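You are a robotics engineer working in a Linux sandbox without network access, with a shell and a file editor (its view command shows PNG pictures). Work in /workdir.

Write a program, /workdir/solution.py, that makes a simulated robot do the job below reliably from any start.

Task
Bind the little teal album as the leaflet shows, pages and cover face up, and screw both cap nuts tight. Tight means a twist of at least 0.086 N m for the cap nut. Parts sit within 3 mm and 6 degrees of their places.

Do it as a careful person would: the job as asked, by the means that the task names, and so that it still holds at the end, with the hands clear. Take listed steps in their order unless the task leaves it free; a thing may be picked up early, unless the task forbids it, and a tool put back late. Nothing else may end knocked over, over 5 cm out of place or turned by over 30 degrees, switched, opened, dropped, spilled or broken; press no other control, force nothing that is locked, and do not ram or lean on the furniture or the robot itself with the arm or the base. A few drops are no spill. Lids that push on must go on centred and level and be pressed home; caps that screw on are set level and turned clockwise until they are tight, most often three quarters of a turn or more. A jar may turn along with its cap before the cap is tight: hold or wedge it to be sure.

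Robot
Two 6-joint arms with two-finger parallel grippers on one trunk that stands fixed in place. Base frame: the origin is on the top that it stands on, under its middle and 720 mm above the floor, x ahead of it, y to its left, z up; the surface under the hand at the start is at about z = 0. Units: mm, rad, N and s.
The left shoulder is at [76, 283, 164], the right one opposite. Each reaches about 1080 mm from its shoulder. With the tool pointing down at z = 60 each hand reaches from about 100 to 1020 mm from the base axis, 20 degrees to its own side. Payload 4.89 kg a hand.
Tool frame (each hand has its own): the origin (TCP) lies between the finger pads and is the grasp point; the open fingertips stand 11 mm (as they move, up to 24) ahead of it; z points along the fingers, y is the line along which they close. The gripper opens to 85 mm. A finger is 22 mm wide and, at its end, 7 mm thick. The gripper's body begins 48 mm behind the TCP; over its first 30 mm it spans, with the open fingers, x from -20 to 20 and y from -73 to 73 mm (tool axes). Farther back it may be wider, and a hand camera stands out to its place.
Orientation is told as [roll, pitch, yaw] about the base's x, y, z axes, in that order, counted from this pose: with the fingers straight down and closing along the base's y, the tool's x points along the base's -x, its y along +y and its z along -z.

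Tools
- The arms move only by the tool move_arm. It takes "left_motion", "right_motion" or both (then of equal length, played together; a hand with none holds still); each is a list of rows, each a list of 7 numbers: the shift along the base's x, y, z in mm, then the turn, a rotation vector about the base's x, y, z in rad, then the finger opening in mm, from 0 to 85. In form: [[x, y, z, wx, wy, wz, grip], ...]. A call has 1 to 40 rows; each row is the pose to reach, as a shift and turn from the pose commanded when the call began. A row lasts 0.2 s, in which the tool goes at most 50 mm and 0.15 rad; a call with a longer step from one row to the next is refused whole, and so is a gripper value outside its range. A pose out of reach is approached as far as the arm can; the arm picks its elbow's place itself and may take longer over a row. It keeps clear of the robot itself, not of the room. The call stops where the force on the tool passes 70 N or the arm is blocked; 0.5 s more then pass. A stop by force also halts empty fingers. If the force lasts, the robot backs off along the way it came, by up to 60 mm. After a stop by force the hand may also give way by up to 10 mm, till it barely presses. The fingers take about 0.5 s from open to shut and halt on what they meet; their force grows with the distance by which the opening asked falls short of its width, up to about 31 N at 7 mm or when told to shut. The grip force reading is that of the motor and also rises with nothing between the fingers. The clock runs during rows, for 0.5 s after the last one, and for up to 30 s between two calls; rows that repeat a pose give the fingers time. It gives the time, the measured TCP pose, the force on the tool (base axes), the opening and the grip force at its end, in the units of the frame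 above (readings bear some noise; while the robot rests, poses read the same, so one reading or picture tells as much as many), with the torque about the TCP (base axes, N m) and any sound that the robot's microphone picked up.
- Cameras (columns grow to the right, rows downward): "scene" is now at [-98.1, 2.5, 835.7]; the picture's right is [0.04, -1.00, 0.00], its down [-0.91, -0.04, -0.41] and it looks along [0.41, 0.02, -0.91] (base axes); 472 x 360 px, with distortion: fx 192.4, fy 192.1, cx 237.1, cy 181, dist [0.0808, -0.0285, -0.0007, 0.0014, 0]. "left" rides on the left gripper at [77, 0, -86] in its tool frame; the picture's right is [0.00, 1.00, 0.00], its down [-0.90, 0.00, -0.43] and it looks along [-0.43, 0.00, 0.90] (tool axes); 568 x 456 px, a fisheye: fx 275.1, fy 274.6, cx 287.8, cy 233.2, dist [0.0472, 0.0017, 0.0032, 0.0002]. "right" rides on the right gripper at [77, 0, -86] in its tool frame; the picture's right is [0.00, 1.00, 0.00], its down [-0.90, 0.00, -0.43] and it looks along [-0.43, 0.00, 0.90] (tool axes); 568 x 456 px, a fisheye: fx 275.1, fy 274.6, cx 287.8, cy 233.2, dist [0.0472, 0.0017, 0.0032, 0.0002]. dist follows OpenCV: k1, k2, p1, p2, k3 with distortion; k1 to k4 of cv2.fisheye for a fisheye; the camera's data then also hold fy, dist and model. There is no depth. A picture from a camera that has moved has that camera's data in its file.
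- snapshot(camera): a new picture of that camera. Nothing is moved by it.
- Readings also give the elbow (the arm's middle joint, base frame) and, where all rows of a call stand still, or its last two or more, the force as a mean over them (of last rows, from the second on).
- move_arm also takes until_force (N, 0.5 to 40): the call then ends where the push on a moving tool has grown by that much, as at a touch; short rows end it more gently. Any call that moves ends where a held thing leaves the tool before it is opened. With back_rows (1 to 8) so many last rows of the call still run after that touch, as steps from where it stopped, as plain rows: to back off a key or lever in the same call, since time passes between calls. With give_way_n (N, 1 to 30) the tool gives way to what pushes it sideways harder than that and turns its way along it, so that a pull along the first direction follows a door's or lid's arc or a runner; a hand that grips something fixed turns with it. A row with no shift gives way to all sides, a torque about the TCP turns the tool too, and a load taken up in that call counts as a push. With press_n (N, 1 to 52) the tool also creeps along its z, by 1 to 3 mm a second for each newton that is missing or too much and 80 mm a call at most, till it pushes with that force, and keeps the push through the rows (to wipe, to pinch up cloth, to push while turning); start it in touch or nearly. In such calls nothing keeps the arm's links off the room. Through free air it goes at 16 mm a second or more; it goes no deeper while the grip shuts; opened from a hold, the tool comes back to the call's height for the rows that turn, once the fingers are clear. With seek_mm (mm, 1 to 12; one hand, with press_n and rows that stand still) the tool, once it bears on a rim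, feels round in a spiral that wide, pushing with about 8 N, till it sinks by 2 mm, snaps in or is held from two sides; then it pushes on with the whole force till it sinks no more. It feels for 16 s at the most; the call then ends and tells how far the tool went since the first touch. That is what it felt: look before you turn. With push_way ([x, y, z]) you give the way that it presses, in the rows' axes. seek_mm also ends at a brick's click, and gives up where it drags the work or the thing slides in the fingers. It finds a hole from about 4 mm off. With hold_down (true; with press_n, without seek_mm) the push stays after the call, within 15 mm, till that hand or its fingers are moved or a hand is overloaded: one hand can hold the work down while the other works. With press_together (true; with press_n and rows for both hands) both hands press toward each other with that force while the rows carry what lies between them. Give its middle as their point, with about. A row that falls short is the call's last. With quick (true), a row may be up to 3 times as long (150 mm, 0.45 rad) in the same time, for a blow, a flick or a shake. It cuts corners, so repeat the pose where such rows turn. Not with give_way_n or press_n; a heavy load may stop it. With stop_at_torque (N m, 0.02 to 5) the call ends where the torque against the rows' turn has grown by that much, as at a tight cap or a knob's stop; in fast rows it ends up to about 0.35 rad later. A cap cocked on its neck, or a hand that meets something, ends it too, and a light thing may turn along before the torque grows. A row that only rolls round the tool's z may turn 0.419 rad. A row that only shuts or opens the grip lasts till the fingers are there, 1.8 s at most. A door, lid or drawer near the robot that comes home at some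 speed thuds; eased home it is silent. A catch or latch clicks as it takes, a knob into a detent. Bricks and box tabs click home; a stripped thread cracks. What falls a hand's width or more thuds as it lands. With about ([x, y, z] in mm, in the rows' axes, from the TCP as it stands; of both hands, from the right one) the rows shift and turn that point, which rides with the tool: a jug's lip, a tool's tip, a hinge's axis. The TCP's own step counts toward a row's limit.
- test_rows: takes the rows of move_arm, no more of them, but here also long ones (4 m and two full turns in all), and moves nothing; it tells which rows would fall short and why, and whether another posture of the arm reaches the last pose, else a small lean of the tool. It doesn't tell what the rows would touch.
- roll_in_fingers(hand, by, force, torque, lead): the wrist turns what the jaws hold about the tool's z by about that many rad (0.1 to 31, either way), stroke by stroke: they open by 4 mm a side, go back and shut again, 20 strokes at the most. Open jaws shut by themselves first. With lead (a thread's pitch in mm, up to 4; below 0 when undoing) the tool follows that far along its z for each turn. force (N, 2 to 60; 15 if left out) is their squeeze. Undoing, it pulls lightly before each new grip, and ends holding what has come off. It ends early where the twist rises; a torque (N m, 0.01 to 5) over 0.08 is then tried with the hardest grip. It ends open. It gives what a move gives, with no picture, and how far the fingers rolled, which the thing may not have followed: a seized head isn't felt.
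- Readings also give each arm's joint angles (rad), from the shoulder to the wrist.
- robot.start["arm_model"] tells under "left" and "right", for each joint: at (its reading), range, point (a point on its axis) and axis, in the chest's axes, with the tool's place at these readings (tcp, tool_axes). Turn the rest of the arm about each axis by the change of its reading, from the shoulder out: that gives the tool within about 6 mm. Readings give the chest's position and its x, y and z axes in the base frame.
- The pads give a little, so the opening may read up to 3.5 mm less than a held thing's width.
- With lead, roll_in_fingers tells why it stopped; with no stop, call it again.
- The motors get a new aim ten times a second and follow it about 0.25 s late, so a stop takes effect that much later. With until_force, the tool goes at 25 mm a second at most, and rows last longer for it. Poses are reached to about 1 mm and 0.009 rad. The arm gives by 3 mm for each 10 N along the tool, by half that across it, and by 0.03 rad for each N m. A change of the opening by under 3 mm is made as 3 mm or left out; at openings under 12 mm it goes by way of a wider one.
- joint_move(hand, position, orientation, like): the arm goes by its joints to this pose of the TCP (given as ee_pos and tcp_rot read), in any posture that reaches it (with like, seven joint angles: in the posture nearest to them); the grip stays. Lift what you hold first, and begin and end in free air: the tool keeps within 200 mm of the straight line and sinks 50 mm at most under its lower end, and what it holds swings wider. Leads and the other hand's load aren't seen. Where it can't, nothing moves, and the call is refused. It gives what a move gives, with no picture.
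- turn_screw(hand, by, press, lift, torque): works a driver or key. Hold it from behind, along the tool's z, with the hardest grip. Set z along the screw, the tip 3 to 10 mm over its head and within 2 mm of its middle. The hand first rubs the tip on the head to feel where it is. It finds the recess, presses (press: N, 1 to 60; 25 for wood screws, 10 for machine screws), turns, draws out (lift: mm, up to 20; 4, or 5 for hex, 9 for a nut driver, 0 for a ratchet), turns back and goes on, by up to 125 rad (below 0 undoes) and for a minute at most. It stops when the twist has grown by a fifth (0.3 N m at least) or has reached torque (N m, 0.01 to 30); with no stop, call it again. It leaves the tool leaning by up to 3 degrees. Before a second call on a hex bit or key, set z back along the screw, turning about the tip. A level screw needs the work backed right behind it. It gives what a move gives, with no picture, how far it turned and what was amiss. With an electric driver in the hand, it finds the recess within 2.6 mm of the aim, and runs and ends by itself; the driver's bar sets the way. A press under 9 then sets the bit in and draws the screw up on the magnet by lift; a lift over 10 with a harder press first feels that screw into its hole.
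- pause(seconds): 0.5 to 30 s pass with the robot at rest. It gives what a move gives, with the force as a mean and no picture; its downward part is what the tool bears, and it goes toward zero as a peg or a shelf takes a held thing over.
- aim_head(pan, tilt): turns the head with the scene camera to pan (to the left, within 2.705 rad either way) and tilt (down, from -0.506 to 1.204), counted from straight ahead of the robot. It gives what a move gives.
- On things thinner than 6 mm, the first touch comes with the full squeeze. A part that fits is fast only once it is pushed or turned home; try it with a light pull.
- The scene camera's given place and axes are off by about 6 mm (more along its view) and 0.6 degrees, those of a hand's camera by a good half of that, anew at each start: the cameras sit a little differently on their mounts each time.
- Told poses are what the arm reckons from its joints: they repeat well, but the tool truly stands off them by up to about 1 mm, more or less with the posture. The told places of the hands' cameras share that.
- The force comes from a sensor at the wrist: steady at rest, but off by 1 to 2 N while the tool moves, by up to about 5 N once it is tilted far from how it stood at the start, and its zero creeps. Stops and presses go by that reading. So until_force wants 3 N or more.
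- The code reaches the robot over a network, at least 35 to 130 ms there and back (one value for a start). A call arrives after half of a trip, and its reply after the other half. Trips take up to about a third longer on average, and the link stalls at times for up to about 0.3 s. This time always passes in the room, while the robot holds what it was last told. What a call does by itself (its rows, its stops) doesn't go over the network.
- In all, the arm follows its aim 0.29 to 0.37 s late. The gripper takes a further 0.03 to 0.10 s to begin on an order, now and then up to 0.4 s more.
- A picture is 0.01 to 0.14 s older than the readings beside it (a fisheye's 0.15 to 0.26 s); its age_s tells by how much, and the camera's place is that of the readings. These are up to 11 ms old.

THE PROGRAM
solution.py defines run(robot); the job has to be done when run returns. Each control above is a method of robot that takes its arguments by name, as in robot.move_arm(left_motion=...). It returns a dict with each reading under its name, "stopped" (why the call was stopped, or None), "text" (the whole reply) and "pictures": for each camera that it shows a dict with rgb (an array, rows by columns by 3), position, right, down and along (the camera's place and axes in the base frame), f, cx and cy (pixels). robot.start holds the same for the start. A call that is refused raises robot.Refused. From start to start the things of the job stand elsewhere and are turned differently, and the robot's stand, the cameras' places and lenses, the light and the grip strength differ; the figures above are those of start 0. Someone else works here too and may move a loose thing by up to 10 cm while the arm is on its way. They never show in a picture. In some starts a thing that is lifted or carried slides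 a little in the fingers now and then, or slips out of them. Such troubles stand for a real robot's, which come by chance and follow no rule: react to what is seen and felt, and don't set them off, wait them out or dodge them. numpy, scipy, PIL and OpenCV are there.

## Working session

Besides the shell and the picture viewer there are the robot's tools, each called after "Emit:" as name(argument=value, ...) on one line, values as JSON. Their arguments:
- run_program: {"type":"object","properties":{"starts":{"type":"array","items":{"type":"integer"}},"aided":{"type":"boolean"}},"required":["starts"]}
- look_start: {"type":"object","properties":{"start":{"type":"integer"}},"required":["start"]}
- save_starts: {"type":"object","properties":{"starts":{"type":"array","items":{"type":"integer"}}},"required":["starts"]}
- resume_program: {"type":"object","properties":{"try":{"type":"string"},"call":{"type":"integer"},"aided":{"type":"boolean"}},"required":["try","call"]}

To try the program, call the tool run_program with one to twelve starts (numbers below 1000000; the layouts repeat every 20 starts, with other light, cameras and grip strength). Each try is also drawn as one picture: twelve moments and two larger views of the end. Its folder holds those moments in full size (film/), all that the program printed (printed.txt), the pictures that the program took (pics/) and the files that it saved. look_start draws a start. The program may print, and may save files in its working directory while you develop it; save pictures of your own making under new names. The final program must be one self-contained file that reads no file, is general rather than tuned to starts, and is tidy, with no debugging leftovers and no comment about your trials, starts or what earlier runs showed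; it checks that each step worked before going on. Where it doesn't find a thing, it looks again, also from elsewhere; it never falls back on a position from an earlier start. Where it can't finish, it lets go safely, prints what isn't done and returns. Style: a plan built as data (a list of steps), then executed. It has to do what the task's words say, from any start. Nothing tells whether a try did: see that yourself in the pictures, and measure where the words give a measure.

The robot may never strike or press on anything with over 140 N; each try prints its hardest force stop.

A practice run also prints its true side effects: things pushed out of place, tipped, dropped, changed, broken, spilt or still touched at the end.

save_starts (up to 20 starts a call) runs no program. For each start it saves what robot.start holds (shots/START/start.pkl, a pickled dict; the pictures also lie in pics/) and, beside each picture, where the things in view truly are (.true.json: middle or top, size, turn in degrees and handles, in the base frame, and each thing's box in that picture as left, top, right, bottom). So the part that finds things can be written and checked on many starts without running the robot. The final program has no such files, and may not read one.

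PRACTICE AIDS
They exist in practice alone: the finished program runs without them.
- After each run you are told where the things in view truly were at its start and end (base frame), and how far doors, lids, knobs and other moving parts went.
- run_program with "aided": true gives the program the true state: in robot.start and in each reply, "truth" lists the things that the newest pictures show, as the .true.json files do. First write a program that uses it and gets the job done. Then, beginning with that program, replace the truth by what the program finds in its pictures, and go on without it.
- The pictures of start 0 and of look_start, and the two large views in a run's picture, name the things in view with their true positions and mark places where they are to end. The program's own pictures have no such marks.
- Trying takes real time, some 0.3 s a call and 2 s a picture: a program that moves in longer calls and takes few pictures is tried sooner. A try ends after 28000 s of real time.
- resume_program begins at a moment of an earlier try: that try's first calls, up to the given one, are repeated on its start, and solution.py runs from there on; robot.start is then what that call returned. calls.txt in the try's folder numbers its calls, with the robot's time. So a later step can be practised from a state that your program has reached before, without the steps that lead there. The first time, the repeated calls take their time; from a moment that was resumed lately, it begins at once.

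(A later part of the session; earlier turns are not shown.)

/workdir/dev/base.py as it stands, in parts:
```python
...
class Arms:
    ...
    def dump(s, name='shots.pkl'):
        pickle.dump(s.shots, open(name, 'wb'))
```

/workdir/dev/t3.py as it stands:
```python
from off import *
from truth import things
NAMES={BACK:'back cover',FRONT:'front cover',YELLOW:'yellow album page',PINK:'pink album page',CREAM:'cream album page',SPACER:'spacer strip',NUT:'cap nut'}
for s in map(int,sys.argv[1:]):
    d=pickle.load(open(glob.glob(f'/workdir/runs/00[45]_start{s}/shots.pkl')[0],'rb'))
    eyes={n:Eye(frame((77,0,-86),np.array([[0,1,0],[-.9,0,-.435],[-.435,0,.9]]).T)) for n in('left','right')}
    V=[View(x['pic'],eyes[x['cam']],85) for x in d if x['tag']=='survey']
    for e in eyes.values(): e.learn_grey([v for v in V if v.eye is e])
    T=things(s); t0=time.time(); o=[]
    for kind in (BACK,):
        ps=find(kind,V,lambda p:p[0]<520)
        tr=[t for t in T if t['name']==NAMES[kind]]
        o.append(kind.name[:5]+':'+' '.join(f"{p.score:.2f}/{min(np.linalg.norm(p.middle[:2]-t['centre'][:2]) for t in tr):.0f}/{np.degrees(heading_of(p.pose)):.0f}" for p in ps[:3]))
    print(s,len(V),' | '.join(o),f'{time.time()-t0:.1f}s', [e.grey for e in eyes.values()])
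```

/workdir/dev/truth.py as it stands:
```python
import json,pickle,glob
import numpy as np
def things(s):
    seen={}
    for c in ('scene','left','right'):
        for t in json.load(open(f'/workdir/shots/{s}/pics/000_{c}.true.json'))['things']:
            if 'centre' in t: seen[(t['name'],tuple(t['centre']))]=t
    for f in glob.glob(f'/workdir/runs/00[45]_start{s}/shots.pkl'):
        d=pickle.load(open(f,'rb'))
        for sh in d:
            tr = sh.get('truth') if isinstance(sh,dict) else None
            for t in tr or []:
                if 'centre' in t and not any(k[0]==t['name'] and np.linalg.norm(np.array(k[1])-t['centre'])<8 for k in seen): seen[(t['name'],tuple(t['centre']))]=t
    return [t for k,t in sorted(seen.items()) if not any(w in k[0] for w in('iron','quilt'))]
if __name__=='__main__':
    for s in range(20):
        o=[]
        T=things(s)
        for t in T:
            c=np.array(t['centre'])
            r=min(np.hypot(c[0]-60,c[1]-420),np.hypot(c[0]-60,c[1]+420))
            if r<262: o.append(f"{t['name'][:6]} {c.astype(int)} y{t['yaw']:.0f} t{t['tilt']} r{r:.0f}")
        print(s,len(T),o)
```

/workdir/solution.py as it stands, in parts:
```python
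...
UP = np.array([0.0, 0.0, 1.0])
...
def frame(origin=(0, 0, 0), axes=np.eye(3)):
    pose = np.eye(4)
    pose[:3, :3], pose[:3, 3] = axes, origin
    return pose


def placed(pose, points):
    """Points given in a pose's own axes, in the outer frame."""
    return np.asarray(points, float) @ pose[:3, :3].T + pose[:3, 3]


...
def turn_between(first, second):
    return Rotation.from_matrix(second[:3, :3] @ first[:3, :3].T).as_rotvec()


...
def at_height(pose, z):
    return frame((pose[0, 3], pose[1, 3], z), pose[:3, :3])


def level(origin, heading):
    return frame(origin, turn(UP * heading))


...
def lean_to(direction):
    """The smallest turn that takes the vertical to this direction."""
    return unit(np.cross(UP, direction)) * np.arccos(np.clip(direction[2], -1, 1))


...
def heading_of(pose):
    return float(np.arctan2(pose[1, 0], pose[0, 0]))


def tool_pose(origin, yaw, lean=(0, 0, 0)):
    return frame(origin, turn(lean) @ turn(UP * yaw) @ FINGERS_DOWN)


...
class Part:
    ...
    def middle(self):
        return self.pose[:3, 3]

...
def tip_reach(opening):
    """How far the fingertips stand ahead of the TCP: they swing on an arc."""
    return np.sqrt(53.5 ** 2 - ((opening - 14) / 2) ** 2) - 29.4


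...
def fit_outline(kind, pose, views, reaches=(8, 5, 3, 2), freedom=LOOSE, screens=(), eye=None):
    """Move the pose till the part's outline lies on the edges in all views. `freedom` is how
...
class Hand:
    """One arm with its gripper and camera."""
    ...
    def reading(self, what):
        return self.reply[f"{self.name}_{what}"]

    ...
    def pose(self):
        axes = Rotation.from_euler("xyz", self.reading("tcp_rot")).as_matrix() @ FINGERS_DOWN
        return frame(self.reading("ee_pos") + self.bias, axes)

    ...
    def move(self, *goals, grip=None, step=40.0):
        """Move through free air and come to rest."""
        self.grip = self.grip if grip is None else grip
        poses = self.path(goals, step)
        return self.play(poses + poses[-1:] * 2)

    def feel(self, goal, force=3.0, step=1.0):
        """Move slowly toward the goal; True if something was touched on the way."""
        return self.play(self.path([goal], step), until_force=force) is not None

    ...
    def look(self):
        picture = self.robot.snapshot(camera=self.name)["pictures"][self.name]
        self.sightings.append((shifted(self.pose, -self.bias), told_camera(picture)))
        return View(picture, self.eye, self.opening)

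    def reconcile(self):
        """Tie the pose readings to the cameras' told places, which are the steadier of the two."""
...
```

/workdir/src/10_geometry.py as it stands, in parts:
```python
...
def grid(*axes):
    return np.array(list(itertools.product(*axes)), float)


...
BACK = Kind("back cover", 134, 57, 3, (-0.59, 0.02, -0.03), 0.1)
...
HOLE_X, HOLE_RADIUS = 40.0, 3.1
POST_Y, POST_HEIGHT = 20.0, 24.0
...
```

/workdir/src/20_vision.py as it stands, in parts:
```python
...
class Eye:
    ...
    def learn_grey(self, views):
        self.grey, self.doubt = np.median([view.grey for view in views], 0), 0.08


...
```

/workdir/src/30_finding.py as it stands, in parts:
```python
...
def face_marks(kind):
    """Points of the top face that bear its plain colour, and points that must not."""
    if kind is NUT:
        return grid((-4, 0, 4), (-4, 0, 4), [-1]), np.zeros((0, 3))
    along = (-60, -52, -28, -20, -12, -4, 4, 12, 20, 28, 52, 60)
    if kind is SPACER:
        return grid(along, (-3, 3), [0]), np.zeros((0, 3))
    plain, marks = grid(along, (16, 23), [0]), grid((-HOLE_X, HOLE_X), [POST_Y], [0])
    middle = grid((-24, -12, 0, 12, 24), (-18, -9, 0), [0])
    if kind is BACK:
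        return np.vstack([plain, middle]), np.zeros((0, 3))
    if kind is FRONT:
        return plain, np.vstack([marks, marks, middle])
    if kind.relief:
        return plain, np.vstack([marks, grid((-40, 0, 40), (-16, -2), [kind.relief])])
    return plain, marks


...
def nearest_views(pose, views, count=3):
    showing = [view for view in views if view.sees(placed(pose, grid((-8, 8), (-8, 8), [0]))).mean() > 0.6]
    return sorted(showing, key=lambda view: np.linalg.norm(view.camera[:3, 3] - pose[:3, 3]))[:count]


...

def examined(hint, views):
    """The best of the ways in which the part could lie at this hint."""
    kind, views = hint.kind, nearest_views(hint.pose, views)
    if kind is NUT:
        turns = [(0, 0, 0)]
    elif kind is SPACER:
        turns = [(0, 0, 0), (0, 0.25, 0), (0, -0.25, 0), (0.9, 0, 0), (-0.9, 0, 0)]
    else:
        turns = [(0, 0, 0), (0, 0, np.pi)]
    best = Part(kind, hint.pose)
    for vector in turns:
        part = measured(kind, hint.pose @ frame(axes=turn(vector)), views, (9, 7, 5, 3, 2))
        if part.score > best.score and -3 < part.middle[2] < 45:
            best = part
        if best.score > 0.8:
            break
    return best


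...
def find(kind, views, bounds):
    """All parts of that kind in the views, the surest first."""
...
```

```bash
cd /workdir && df -h . | tail -1 && du -sh runs && python3 - <<'EOF'
s=open('src/30_finding.py').read()
s=s.replace('''    if kind is BACK:
        return np.vstack([plain, middle]), np.zeros((0, 3))
''','''    if kind is BACK:
        return middle, grid((-HOLE_X, HOLE_X), [POST_Y], (POST_HEIGHT - 6, POST_HEIGHT - 2))
''')
s=s.replace('''def examined(hint, views):
    """The best of the ways in which the part could lie at this hint."""
    kind, views = hint.kind, nearest_views(hint.pose, views)
''','''def examined(hint, views):
    """The best of the ways in which the part could lie at this hint."""
    kind, views = hint.kind, nearest_views(hint.pose, views, 1 if hint.kind is BACK else 3)
''')
open('src/30_finding.py','w').write(s)
EOF
cd dev && sed -i "s/, \[e.grey for e in eyes.values()\])/)/" t3.py && python3 t3.py $(seq 0 19)
```

```text
/dev/vda        252G  2.0G   80G   3% /
530M	runs
0 6 back :0.98/4/-90 0.41/327/92 0.17/50/-0 2.1s
1 6 back :0.98/2/-90 0.41/301/92 0.30/377/92 2.0s
2 6 back :0.98/5/-90 0.42/333/92 0.11/38/-179 2.0s
3 6 back :0.98/7/-90 0.43/329/92 0.14/41/0 2.0s
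4 6 back :0.98/4/-90 0.36/333/92 0.10/39/-0 2.0s
5 6 back :0.98/4/-90 0.31/330/92 0.20/343/-110 2.0s
6 6 back :0.98/10/-90 0.40/374/91 0.38/306/91 2.1s
7 6 back :0.99/1/-90 0.42/331/92 0.11/37/-0 2.1s
8 6 back :0.98/6/-90 0.38/373/87 0.36/332/92 2.1s
9 6 back :0.98/3/-90 0.36/330/92 2.1s
10 6 back :0.98/1/-90 0.41/303/92 0.39/373/92 2.1s
11 6 back :0.98/3/-90 0.42/332/92 2.1s
12 6 back :0.98/0/-90 0.45/331/92 0.10/40/-0 2.0s
13 6 back :0.95/3/-90 0.39/332/92 2.0s
14 6 back :0.97/3/-90 0.34/333/92 2.0s
15 6 back :0.98/5/-90 0.31/335/92 0.12/298/-178 2.0s
16 6 back :0.95/5/-90 0.39/333/92 0.16/54/180 2.0s
17 6 back :0.98/3/-90 0.35/332/92 0.11/39/0 2.1s
18 6 back :0.98/4/-90 0.27/335/92 0.11/34/-0 2.1s
19 6 back :0.98/7/-90 0.43/337/92 2.1s
```

```bash
cd /workdir && cat > dev/hook.py <<'EOF'


# ---- development hook
import pickle as _pickle, time as _time, traceback as _tb
_LOG = open('log.txt', 'w'); _META = []; _T = {}
def note(*a):
    np.set_printoptions(precision=2, suppress=True, linewidth=250)
    print(f'[{len(_META)}]', *a, file=_LOG); _LOG.flush()
def desc(p): return f"{p[:3,3].round(2)} hd {np.degrees(heading_of(p)):.2f} lean {np.degrees(lean_to(p[:3,2] * np.sign(p[2,2])))[:2].round(1)}"
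_look = Hand.look
def _hook_look(self):
    v = _look(self)
    _META.append(dict(hand=self.name, opening=v.opening, view=v))
    return v
Hand.look = _hook_look
def _dump(extra=None):
    out = [dict(hand=m['hand'], **{k: (x.astype(np.uint8) if k == 'rgb' else x) for k, x in m['view'].__dict__.items() if k not in ('eye', 'rgb')}) for m in _META]
    eyes = {m['hand']: dict(m['view'].eye.__dict__) for m in _META}
    _pickle.dump(dict(views=out, eyes=eyes, extra=extra), open('meta.pkl', 'wb'))
EOF
cat > dev/e8.py <<'EOF'
def run(robot):
    H = [Hand(robot, n) for n in ('left', 'right')]
    def park(h): return h.move(at_height(h.aim, 330), tool_pose((400, 540 * h.side, 330), 0))
    for h in H: park(h)
    extra = {}
    for h in H:
        h.move(tool_pose((330, 400 * h.side, 330), 0))
        vs = []
        for y in (390, 220, 50):
            h.move(tool_pose((335, y * h.side, 225), 0))
            vs.append(h.look())
        h.eye.learn_grey(vs)
        back = find(BACK, vs, lambda p: p[0] < 520)[0]
        note(h.name, 'back', desc(back.pose), back.score)
        jig = level((*back.middle[:2], 9), heading_of(back.pose))
        cs = []
        for z, yaw, ahead in ((140, 1.57, 40), (60, 1.57, 10), (140, -1.57, 40), (60, -1.57, 10)):
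            s = h.move(tool_pose((*jig[:2, 3], z), yaw) @ frame((-ahead, 0, 0)))
            cs.append(h.look())
        h.reconcile()
        f = fit_outline(BACK, jig, cs, (20, 14, 9, 6, 4), freedom=(10, 10, 1, 1e-4, 1e-4, 0.1), eye=h.eye)
        note('first', desc(f.pose), f.support)
        spot = placed(f.pose, (0, -8, 0))
        h.move(tool_pose(spot + UP * 50, -1.57), grip=14)
        h.move(tool_pose(spot + UP * 29, -1.57))
        h.feel(tool_pose(spot + UP * 19, -1.57))
        z = h.pose[2, 3] - tip_reach(h.opening)
        f = fit_outline(BACK, at_height(f.pose, z), cs, (4, 3, 2, 2), freedom=(10, 10, 0.01, 1e-4, 1e-4, 0.1), eye=h.eye)
        note('second', desc(f.pose), f.support, h.eye.error[:3, 3], np.degrees(turn_between(np.eye(4), h.eye.error)), h.bias, h.reading('force'))
        extra[h.name] = f.pose
        h.move(at_height(h.aim, 60))
        h.move(tool_pose((*jig[:2, 3], 200), 0), tool_pose((330, 400 * h.side, 330), 0), grip=85)
        park(h)
    _dump(extra)
EOF
cat src/*.py dev/hook.py dev/e8.py > solution.py
```

```text
(no output)
```

Emit:
run_program(starts=[0,1,2,3,4,5,6,7,8,9], aided=true)

```text
start 0: the program ran to its end; ended at 82 s after 46 calls; force stops 0; side effects: none; picture: runs/012_start0/film.png
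truly, at the start (base frame, mm): yellow album page middle [367.0, -147.0, 18.0], turned -105.0 degrees; spacer strip middle [183.0, 208.0, 8.0], turned -17.0 degrees; pink album page middle [277.0, 348.0, 15.0], turned -122.0 degrees; spacer strip middle [264.0, -298.0, 21.0], turned 171.0 degrees; cream album page middle [339.0, 183.0, 15.0], turned 139.0 degrees; front cover middle [240.0, -345.0, 18.0], turned -88.0 degrees; cap nut middle [398.0, -250.0, 12.0], turned 81.0 degrees; cap nut middle [252.0, -133.0, 12.0], turned -104.0 degrees; album leaflet middle [520.0, -15.0, 133.0], turned -90.0 degrees; quilt square middle [768.0, -332.0, 160.0], its own corners [[923.0, -160.0, 160.0], [619.0, -178.0, 163.0], [624.0, -484.0, 161.0], [927.0, -468.0, 167.0]], 100% lying open; ironing board middle [770.0, -300.0, -281.0], turned -90.0 degrees; iron heat dial middle [770.0, 95.0, 238.0], turned to 0.0 degrees (shut 0.0, open 270.0); iron middle [770.0, 110.0, 235.0], turned -90.0 degrees; album project board middle [290.0, -15.0, 8.0], turned -90.0 degrees; back cover middle [250.0, -15.0, 20.0], turned -90.0 degrees
truly, at the end (base frame, mm): yellow album page middle [367.0, -147.0, 18.0], turned -105.0 degrees; spacer strip middle [183.0, 208.0, 8.0], turned -17.0 degrees; pink album page middle [277.0, 348.0, 15.0], turned -122.0 degrees; spacer strip middle [264.0, -298.0, 21.0], turned 171.0 degrees; cream album page middle [339.0, 183.0, 15.0], turned 139.0 degrees; front cover middle [240.0, -345.0, 18.0], turned -88.0 degrees; cap nut middle [398.0, -250.0, 12.0], turned 81.0 degrees; cap nut middle [252.0, -133.0, 12.0], turned -104.0 degrees
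truly, parts that move: iron heat dial turns from 0 (shut) to 270 (open) degrees: 0 at the start, 0 to 0 on the way, 0 at the end

start 1: the program ran to its end; ended at 81 s after 46 calls; force stops 0; side effects: none; picture: runs/012_start1/film.png
truly, at the start (base frame, mm): yellow album page middle [369.0, -243.0, 15.0], turned 133.0 degrees; spacer strip middle [319.0, 64.0, 8.0], turned -39.0 degrees; pink album page middle [424.0, 289.0, 14.0], turned 167.0 degrees; spacer strip middle [216.0, -206.0, 7.0], turned -61.0 degrees; cream album page middle [359.0, 152.0, 15.0], turned 136.0 degrees; front cover middle [290.0, -395.0, 18.0], turned -88.0 degrees; cap nut middle [209.0, -158.0, 6.0], turned -73.0 degrees; cap nut middle [346.0, -441.0, 12.0], turned 152.0 degrees; quilt square middle [818.0, -382.0, 160.0], its own corners [[973.0, -210.0, 160.0], [669.0, -228.0, 163.0], [674.0, -534.0, 161.0], [977.0, -518.0, 167.0]], 100% lying open; ironing board middle [820.0, -350.0, -281.0], turned -90.0 degrees; iron heat dial middle [820.0, 45.0, 238.0], turned to 0.0 degrees (shut 0.0, open 270.0); iron middle [820.0, 60.0, 235.0], turned -90.0 degrees; album leaflet middle [570.0, -65.0, 133.0], turned -90.0 degrees
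truly, at the end (base frame, mm): yellow album page middle [369.0, -243.0, 15.0], turned 133.0 degrees; spacer strip middle [319.0, 64.0, 8.0], turned -39.0 degrees; pink album page middle [424.0, 289.0, 14.0], turned 167.0 degrees; spacer strip middle [216.0, -206.0, 7.0], turned -61.0 degrees; cream album page middle [359.0, 152.0, 15.0], turned 136.0 degrees; front cover middle [290.0, -395.0, 18.0], turned -88.0 degrees; cap nut middle [209.0, -158.0, 6.0], turned -73.0 degrees; cap nut middle [346.0, -441.0, 12.0], turned 152.0 degrees
truly, parts that move: iron heat dial turns from 0 (shut) to 270 (open) degrees: 0 at the start, 0 to 0 on the way, 0 at the end

start 2: the program ran to its end; ended at 84 s after 46 calls; force stops 0; side effects: none; picture: runs/012_start2/film.png
truly, at the start (base frame, mm): yellow album page middle [407.0, -160.0, 16.0], turned -93.0 degrees; spacer strip middle [311.0, 63.0, 16.0], turned -167.0 degrees; pink album page middle [362.0, 199.0, 15.0], turned -162.0 degrees; spacer strip middle [246.0, -288.0, 8.0], turned 155.0 degrees; cream album page middle [402.0, 4.0, 13.0], turned -108.0 degrees; front cover middle [290.0, -395.0, 18.0], turned -88.0 degrees; cap nut middle [241.0, -101.0, 12.0], turned 18.0 degrees; cap nut middle [236.0, 8.0, 12.0], turned -162.0 degrees; iron heat dial middle [820.0, 45.0, 238.0], turned to 0.0 degrees (shut 0.0, open 270.0); iron middle [820.0, 60.0, 235.0], turned -90.0 degrees; album leaflet middle [570.0, -65.0, 133.0], turned -90.0 degrees; quilt square middle [818.0, -382.0, 160.0], its own corners [[973.0, -210.0, 160.0], [669.0, -227.0, 163.0], [674.0, -534.0, 161.0], [977.0, -518.0, 167.0]], 100% lying open; ironing board middle [820.0, -350.0, -281.0],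 turned -90.0 degrees; album project board middle [340.0, -65.0, 8.0], turned -90.0 degrees; back cover middle [300.0, -65.0, 20.0], turned -90.0 degrees
truly, at the end (base frame, mm): yellow album page middle [407.0, -160.0, 16.0], turned -93.0 degrees; spacer strip middle [311.0, 63.0, 16.0], turned -167.0 degrees; pink album page middle [362.0, 199.0, 15.0], turned -162.0 degrees; spacer strip middle [246.0, -288.0, 8.0], turned 155.0 degrees; cream album page middle [402.0, 4.0, 13.0], turned -108.0 degrees; front cover middle [290.0, -395.0, 18.0], turned -88.0 degrees; cap nut middle [241.0, -101.0, 12.0], turned 18.0 degrees; cap nut middle [236.0, 8.0, 12.0], turned -162.0 degrees
truly, parts that move: iron heat dial turns from 0 (shut) to 270 (open) degrees: 0 at the start, 0 to 0 on the way, 0 at the end

start 3: the program ran to its end; ended at 84 s after 46 calls; force stops 0; side effects: none; picture: runs/012_start3/film.png
truly, at the start (base frame, mm): yellow album page middle [351.0, -259.0, 9.0], turned 59.0 degrees; spacer strip middle [300.0, 29.0, 8.0], turned -174.0 degrees; pink album page middle [364.0, 369.0, 11.0], turned 160.0 degrees; spacer strip middle [415.0, -354.0, 15.0], turned -175.0 degrees; cream album page middle [349.0, 100.0, 13.0], turned 145.0 degrees; front cover middle [290.0, -395.0, 18.0], turned -88.0 degrees; cap nut middle [224.0, -14.0, 12.0], turned -30.0 degrees; cap nut middle [455.0, -451.0, 12.0], turned 162.0 degrees; album leaflet middle [570.0, -65.0, 133.0], turned -90.0 degrees; iron heat dial middle [820.0, 45.0, 238.0], turned to 0.0 degrees (shut 0.0, open 270.0); iron middle [820.0, 60.0, 235.0], turned -90.0 degrees; album project board middle [340.0, -65.0, 8.0], turned -90.0 degrees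; back cover middle [300.0, -65.0, 20.0], turned -90.0 degrees; quilt square middle [818.0, -382.0, 160.0], its own corners [[973.0, -210.0, 160.0], [669.0, -228.0, 163.0], [674.0, -534.0, 161.0], [977.0, -518.0, 167.0]], 100% lying open; ironing board middle [820.0, -350.0, -281.0], turned -90.0 degrees
truly, at the end (base frame, mm): yellow album page middle [351.0, -259.0, 9.0], turned 59.0 degrees; spacer strip middle [300.0, 29.0, 8.0], turned -174.0 degrees; pink album page middle [364.0, 369.0, 11.0], turned 160.0 degrees; spacer strip middle [415.0, -354.0, 15.0], turned -175.0 degrees; cream album page middle [349.0, 100.0, 13.0], turned 145.0 degrees; front cover middle [290.0, -395.0, 18.0], turned -88.0 degrees; cap nut middle [224.0, -14.0, 12.0], turned -30.0 degrees; cap nut middle [455.0, -451.0, 12.0], turned 162.0 degrees
truly, parts that move: iron heat dial turns from 0 (shut) to 270 (open) degrees: 0 at the start, 0 to 0 on the way, 0 at the end

start 4: the program ran to its end; ended at 82 s after 46 calls; force stops 0; side effects: none; picture: runs/012_start4/film.png
truly, at the start (base frame, mm): yellow album page middle [340.0, -224.0, 14.0], turned 118.0 degrees; spacer strip middle [214.0, -25.0, 6.0], turned 73.0 degrees; pink album page middle [356.0, 285.0, 15.0], turned 41.0 degrees; spacer strip middle [285.0, -262.0, 8.0], turned 107.0 degrees; cream album page middle [350.0, 115.0, 13.0], turned 71.0 degrees; front cover middle [290.0, -395.0, 18.0], turned -88.0 degrees; cap nut middle [248.0, -237.0, 12.0], turned -42.0 degrees; cap nut middle [222.0, -163.0, 12.0], turned 87.0 degrees; iron heat dial middle [820.0, 45.0, 238.0], turned to 0.0 degrees (shut 0.0, open 270.0); quilt square middle [818.0, -382.0, 160.0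], its own corners [[973.0, -210.0, 160.0], [669.0, -228.0, 163.0], [674.0, -534.0, 161.0], [977.0, -518.0, 167.0]], 100% lying open; iron middle [820.0, 60.0, 235.0], turned -90.0 degrees; album leaflet middle [570.0, -65.0, 133.0], turned -90.0 degrees; ironing board middle [820.0, -350.0, -281.0], turned -90.0 degrees
truly, at the end (base frame, mm): yellow album page middle [340.0, -224.0, 14.0], turned 118.0 degrees; spacer strip middle [214.0, -25.0, 6.0], turned 73.0 degrees; pink album page middle [356.0, 285.0, 15.0], turned 41.0 degrees; spacer strip middle [285.0, -262.0, 8.0], turned 107.0 degrees; cream album page middle [350.0, 115.0, 13.0], turned 71.0 degrees; front cover middle [290.0, -395.0, 18.0], turned -88.0 degrees; cap nut middle [248.0, -237.0, 12.0], turned -42.0 degrees; cap nut middle [222.0, -163.0, 12.0], turned 87.0 degrees
truly, parts that move: iron heat dial turns from 0 (shut) to 270 (open) degrees: 0 at the start, 0 to 0 on the way, 0 at the end

start 5: the program ran to its end; ended at 82 s after 46 calls; force stops 0; side effects: none; picture: runs/012_start5/film.png
truly, at the start (base frame, mm): yellow album page middle [409.0, -210.0, 16.0], turned -80.0 degrees; spacer strip middle [224.0, 64.0, 8.0], turned -27.0 degrees; pink album page middle [339.0, 293.0, 15.0], turned 71.0 degrees; spacer strip middle [310.0, -310.0, 17.0], turned 66.0 degrees; cream album page middle [350.0, 133.0, 14.0], turned 58.0 degrees; front cover middle [290.0, -395.0, 18.0], turned -88.0 degrees; cap nut middle [318.0, -251.0, 12.0], turned 58.0 degrees; cap nut middle [428.0, -379.0, 12.0], turned -35.0 degrees; quilt square middle [818.0, -382.0, 160.0], its own corners [[973.0, -210.0, 160.0], [669.0, -228.0, 163.0], [674.0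, -534.0, 161.0], [977.0, -518.0, 167.0]], 100% lying open; iron heat dial middle [820.0, 45.0, 238.0], turned to 0.0 degrees (shut 0.0, open 270.0); iron middle [820.0, 60.0, 235.0], turned -90.0 degrees; ironing board middle [820.0, -350.0, -281.0], turned -90.0 degrees; album leaflet middle [570.0, -65.0, 133.0], turned -90.0 degrees; album project board middle [340.0, -65.0, 8.0], turned -90.0 degrees
truly, at the end (base frame, mm): yellow album page middle [409.0, -210.0, 16.0], turned -80.0 degrees; spacer strip middle [224.0, 64.0, 8.0], turned -27.0 degrees; pink album page middle [339.0, 293.0, 15.0], turned 71.0 degrees; spacer strip middle [315.0, -310.0, 18.0], turned 71.0 degrees; cream album page middle [350.0, 133.0, 14.0], turned 58.0 degrees; front cover middle [290.0, -395.0, 18.0], turned -88.0 degrees; cap nut middle [318.0, -251.0, 12.0], turned 58.0 degrees; cap nut middle [428.0, -379.0, 12.0], turned -35.0 degrees
truly, parts that move: iron heat dial turns from 0 (shut) to 270 (open) degrees: 0 at the start, 0 to 0 on the way, 0 at the end

start 6: the program ran to its end; ended at 81 s after 46 calls; force stops 0; side effects: none; picture: runs/012_start6/film.png
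truly, at the start (base frame, mm): yellow album page middle [395.0, -235.0, 19.0], turned -92.0 degrees; spacer strip middle [404.0, 357.0, 13.0], turned -97.0 degrees; pink album page middle [464.0, 214.0, 11.0], turned -178.0 degrees; spacer strip middle [270.0, -235.0, 8.0], turned 163.0 degrees; cream album page middle [375.0, 98.0, 17.0], turned 101.0 degrees; front cover middle [290.0, -395.0, 18.0], turned -88.0 degrees; cap nut middle [291.0, 115.0, 12.0], turned 30.0 degrees; cap nut middle [395.0, -371.0, 12.0], turned -81.0 degrees; iron heat dial middle [820.0, 45.0, 238.0], turned to 0.0 degrees (shut 0.0, open 270.0); iron middle [820.0, 60.0, 235.0], turned -90.0 degrees; album leaflet middle [570.0, -65.0, 133.0], turned -90.0 degrees; quilt square middle [818.0, -382.0, 160.0], its own corners [[973.0, -210.0, 160.0], [669.0, -228.0, 163.0], [674.0, -534.0, 161.0], [977.0, -518.0, 167.0]], 100% lying open; ironing board middle [820.0, -350.0, -281.0], turned -90.0 degrees; album project board middle [340.0, -65.0, 8.0], turned -90.0 degrees
truly, at the end (base frame, mm): yellow album page middle [395.0, -235.0, 19.0], turned -92.0 degrees; spacer strip middle [404.0, 357.0, 13.0], turned -97.0 degrees; pink album page middle [464.0, 214.0, 11.0], turned -178.0 degrees; spacer strip middle [270.0, -235.0, 8.0], turned 163.0 degrees; cream album page middle [375.0, 98.0, 17.0], turned 101.0 degrees; front cover middle [290.0, -395.0, 18.0], turned -88.0 degrees; cap nut middle [291.0, 115.0, 12.0], turned 30.0 degrees; cap nut middle [395.0, -371.0, 12.0], turned -81.0 degrees
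truly, parts that move: iron heat dial turns from 0 (shut) to 270 (open) degrees: 0 at the start, 0 to 0 on the way, 0 at the end

start 7: the program ran to its end; ended at 80 s after 46 calls; force stops 0; side effects: none; picture: runs/012_start7/film.png
truly, at the start (base frame, mm): yellow album page middle [372.0, -252.0, 18.0], turned 48.0 degrees; spacer strip middle [218.0, 126.0, 7.0], turned 26.0 degrees; pink album page middle [451.0, 314.0, 12.0], turned 2.0 degrees; spacer strip middle [430.0, -382.0, 8.0], turned 107.0 degrees; cream album page middle [384.0, 134.0, 13.0], turned 175.0 degrees; front cover middle [290.0, -395.0, 18.0], turned -88.0 degrees; cap nut middle [224.0, 46.0, 12.0], turned 38.0 degrees; cap nut middle [211.0, -224.0, 6.0], turned -56.0 degrees; album leaflet middle [570.0, -65.0, 133.0], turned -90.0 degrees; quilt square middle [818.0, -382.0, 160.0], its own corners [[973.0, -210.0, 160.0], [669.0, -228.0, 163.0], [674.0, -534.0, 161.0], [977.0, -518.0, 167.0]], 100% lying open; ironing board middle [820.0, -350.0, -281.0], turned -90.0 degrees; iron heat dial middle [820.0, 45.0, 238.0], turned to 0.0 degrees (shut 0.0, open 270.0); iron middle [820.0, 60.0, 235.0], turned -90.0 degrees; album project board middle [340.0, -65.0, 8.0], turned -90.0 degrees; back cover middle [300.0, -65.0, 20.0], turned -90.0 degrees
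truly, at the end (base frame, mm): yellow album page middle [372.0, -252.0, 18.0], turned 48.0 degrees; spacer strip middle [218.0, 126.0, 7.0], turned 26.0 degrees; pink album page middle [451.0, 314.0, 12.0], turned 2.0 degrees; spacer strip middle [430.0, -382.0, 8.0], turned 107.0 degrees; cream album page middle [384.0, 134.0, 13.0], turned 175.0 degrees; front cover middle [290.0, -395.0, 18.0], turned -88.0 degrees; cap nut middle [224.0, 46.0, 12.0], turned 38.0 degrees; cap nut middle [211.0, -224.0, 6.0], turned -56.0 degrees
truly, parts that move: iron heat dial turns from 0 (shut) to 270 (open) degrees: 0 at the start, 0 to 0 on the way, 0 at the end

start 8: the program ran to its end; ended at 80 s after 46 calls; force stops 0; side effects: none; picture: runs/012_start8/film.png
truly, at the start (base frame, mm): yellow album page middle [350.0, -283.0, 16.0], turned 132.0 degrees; spacer strip middle [314.0, 141.0, 8.0], turned 95.0 degrees; pink album page middle [446.0, 335.0, 13.0], turned -31.0 degrees; spacer strip middle [318.0, -472.0, 18.0], turned 82.0 degrees; cream album page middle [395.0, 105.0, 17.0], turned -91.0 degrees; front cover middle [290.0, -395.0, 18.0], turned -88.0 degrees; cap nut middle [469.0, -310.0, 9.0], turned 80.0 degrees; cap nut middle [419.0, -378.0, 12.0], turned 61.0 degrees; quilt square middle [818.0, -382.0, 160.0], its own corners [[973.0, -210.0, 160.0], [669.0, -228.0, 163.0], [674.0, -534.0, 161.0], [977.0, -518.0, 167.0]], 100% lying open; ironing board middle [820.0, -350.0, -281.0], turned -90.0 degrees; album leaflet middle [570.0, -65.0, 133.0], turned -90.0 degrees; iron heat dial middle [820.0, 45.0, 238.0], turned to 0.0 degrees (shut 0.0, open 270.0); iron middle [820.0, 60.0, 235.0], turned -90.0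 degrees; album project board middle [340.0, -65.0, 8.0], turned -90.0 degrees; back cover middle [300.0, -65.0, 20.0], turned -90.0 degrees
truly, at the end (base frame, mm): yellow album page middle [350.0, -283.0, 16.0], turned 132.0 degrees; spacer strip middle [314.0, 141.0, 8.0], turned 95.0 degrees; pink album page middle [446.0, 335.0, 13.0], turned -31.0 degrees; spacer strip middle [318.0, -472.0, 18.0], turned 82.0 degrees; cream album page middle [395.0, 105.0, 17.0], turned -91.0 degrees; front cover middle [290.0, -395.0, 18.0], turned -88.0 degrees; cap nut middle [469.0, -310.0, 9.0], turned 80.0 degrees; cap nut middle [419.0, -378.0, 12.0], turned 61.0 degrees
truly, parts that move: iron heat dial turns from 0 (shut) to 270 (open) degrees: 0 at the start, 0 to 0 on the way, 0 at the end

start 9: the program ran to its end; ended at 86 s after 46 calls; force stops 0; side effects: none; picture: runs/012_start9/film.png
truly, at the start (base frame, mm): yellow album page middle [386.0, -163.0, 15.0], turned -9.0 degrees; spacer strip middle [439.0, 363.0, 12.0], turned -66.0 degrees; pink album page middle [229.0, 201.0, 9.0], turned 107.0 degrees; spacer strip middle [266.0, -99.0, 8.0], turned 146.0 degrees; cream album page middle [395.0, 205.0, 17.0], turned -91.0 degrees; front cover middle [290.0, -295.0, 18.0], turned -88.0 degrees; cap nut middle [238.0, -114.0, 12.0], turned -167.0 degrees; cap nut middle [230.0, 25.0, 12.0], turned -139.0 degrees; album leaflet middle [570.0, 35.0, 133.0], turned -90.0 degrees; quilt square middle [818.0, -282.0, 160.0], its own corners [[973.0, -110.0, 160.0], [669.0, -128.0, 163.0], [674.0, -434.0, 161.0], [977.0, -418.0, 167.0]], 100% lying open; ironing board middle [820.0, -250.0, -281.0], turned -90.0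 degrees; iron heat dial middle [820.0, 145.0, 238.0], turned to 0.0 degrees (shut 0.0, open 270.0); iron middle [820.0, 160.0, 235.0], turned -90.0 degrees; album project board middle [340.0, 35.0, 8.0], turned -90.0 degrees; back cover middle [300.0, 35.0, 20.0], turned -90.0 degrees
truly, at the end (base frame, mm): yellow album page middle [386.0, -163.0, 15.0], turned -9.0 degrees; spacer strip middle [439.0, 363.0, 12.0], turned -66.0 degrees; pink album page middle [229.0, 201.0, 9.0], turned 107.0 degrees; spacer strip middle [266.0, -99.0, 8.0], turned 146.0 degrees; cream album page middle [395.0, 205.0, 17.0], turned -91.0 degrees; front cover middle [290.0, -295.0, 18.0], turned -88.0 degrees; cap nut middle [238.0, -114.0, 12.0], turned -167.0 degrees; cap nut middle [230.0, 25.0, 12.0], turned -139.0 degrees
truly, parts that move: iron heat dial turns from 0 (shut) to 270 (open) degrees: 0 at the start, 0 to 0 on the way, 0 at the end
```

```bash
cd /workdir && ls runs | tail -12 && for s in 0 1 2 3 4 5 6 7 8 9; do grep second runs/012_start$s/log.txt | cut -c1-170; done
```

```text
010_start0
011_start0
012_start0
012_start1
012_start2
012_start3
012_start4
012_start5
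012_start6
012_start7
012_start8
012_start9
[7] second [250.49 -14.52   9.2 ] hd -89.97 lean [-0.  0.] 0.9483695652173914 [ 0.95 -1.11 -1.16] [-0.02 -0.1  -0.06] [-0.02  0.67  0.  ] [0.4, -0.5, 0.6]
[14] second [250.06 -15.16   9.3 ] hd -90.15 lean [0. 0.] 0.9184782608695652 [-3.86 -0.5  -2.3 ] [-0.31 -0.07 -0.08] [-0.47  0.06  0.  ] [-0.3, -0.1, 0.7]
[7] second [301.01 -64.98   9.1 ] hd -89.78 lean [0. 0.] 0.845108695652174 [-0.44  7.18 -8.24] [-0.35  0.12 -0.04] [0.79 0.   0.  ] [-0.2, -0.2, 1.2]
[14] second [299.6  -65.12   8.7 ] hd -89.87 lean [-0. -0.] 0.9375 [-1.81  1.95  1.66] [0.23 0.16 0.06] [-0.02  0.5   0.  ] [0.0, 0.1, 1.0]
[7] second [299.89 -64.92   9.3 ] hd -90.16 lean [-0.  0.] 0.9103260869565217 [ 2.86  1.96 -2.43] [0.01 0.   0.  ] [-0.82 -0.02  0.  ] [0.2, -0.5, 0.6]
[14] second [298.78 -64.93   9.  ] hd -89.74 lean [ 0. -0.] 0.9347826086956522 [1.4  2.01 0.91] [-0.13 -0.16  0.02] [ 0.11 -0.39 -0.  ] [-0.2, 0.5, 1.6]
[7] second [300.17 -64.96   9.3 ] hd -90.16 lean [-0.  0.] 0.8152173913043478 [ 1.11 -1.91  0.2 ] [ 0.18 -0.28 -0.37] [ 0.06  0.57 -0.  ] [-0.1, -0.1, 0.4]
[14] second [299.35 -64.79   8.8 ] hd -90.21 lean [-0. -0.] 0.9347826086956522 [-2.08  3.2   4.82] [-0.08  0.01 -0.04] [-0.32  0.25  0.  ] [0.0, -0.2, 0.9]
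[7] second [300.17 -65.71   9.2 ] hd -89.94 lean [0. 0.] 0.9538043478260869 [-2.86  1.85  1.81] [-0.24  0.32  0.19] [ 0.25 -0.73 -0.  ] [0.1, -0.2, 0.8]
[14] second [300.31 -65.03   9.1 ] hd -90.02 lean [-0.  0.] 0.8097826086956522 [ 2.03 -1.85 -6.27] [-0.22 -0.04 -0.02] [ 0.3   0.02 -0.  ] [-0.1, 0.2, 0.2]
[7] second [299.41 -65.56   9.1 ] hd -90.51 lean [-0.  0.] 0.9103260869565217 [2.88 2.45 1.43] [ 0.04 -0.02  0.08] [-0.81 -0.46  0.  ] [-0.5, 0.2, 0.1]
[14] second [300.08 -65.66   9.2 ] hd -90.02 lean [-0.  0.] 0.9239130434782609 [-0.47 -0.23 -9.12] [ 0.09 -0.36 -0.24] [ 0.18 -0.47 -0.  ] [0.2, 0.3, 1.4]
[7] second [299.54 -64.17   8.5 ] hd -90.12 lean [-0.  0.] 0.9402173913043478 [-0.37 -0.78 -1.  ] [-0.06  0.17 -0.03] [-0.43  0.69 -0.  ] [-0.1, 0.2, -0.3]
[14] second [299.84 -65.62   9.1 ] hd -90.53 lean [-0.  0.] 0.9375 [3.52 3.88 5.4 ] [-0.51 -0.06  0.2 ] [-0.41 -0.24 -0.  ] [-0.4, -0.3, 0.5]
[7] second [298.8  -66.17   9.5 ] hd -90.51 lean [-0. -0.] 0.9429347826086957 [-1.5  -0.3  -4.18] [-0.29  0.33  0.2 ] [-0.39 -0.55 -0.  ] [-0.5, -0.4, 0.8]
[14] second [300.36 -65.45   9.1 ] hd -90.20 lean [ 0. -0.] 0.967391304347826 [ 0.38  2.7  -7.07] [ 0.14 -0.17 -0.1 ] [ 0.22 -0.23  0.  ] [-0.3, -0.3, 1.1]
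[7] second [299.12 -65.41   9.3 ] hd -89.96 lean [-0.  0.] 0.9565217391304348 [ 2.43  3.35 -2.82] [-0.05  0.02 -0.11] [-0.82 -0.14 -0.  ] [0.2, -0.6, 0.7]
[14] second [299.69 -65.5    9.  ] hd -90.04 lean [-0.  0.] 0.9483695652173914 [ 0.59  2.7  -0.81] [-0.48 -0.15  0.08] [-0.01 -0.39  0.  ] [0.6, 0.0, 1.3]
[7] second [299.08  35.4    8.9 ] hd -90.07 lean [ 0. -0.] 0.9510869565217391 [-0.82  4.16 -3.54] [ 0.01  0.13 -0.14] [-0.51  0.45 -0.  ] [-0.2, 0.2, 0.9]
[14] second [299.81  34.77   9.3 ] hd -89.95 lean [ 0. -0.] 0.9646739130434783 [-0.03  4.44 -5.52] [ 0.3  -0.26 -0.3 ] [-0.2  -0.08  0.  ] [-0.6, 0.6, 0.9]
```

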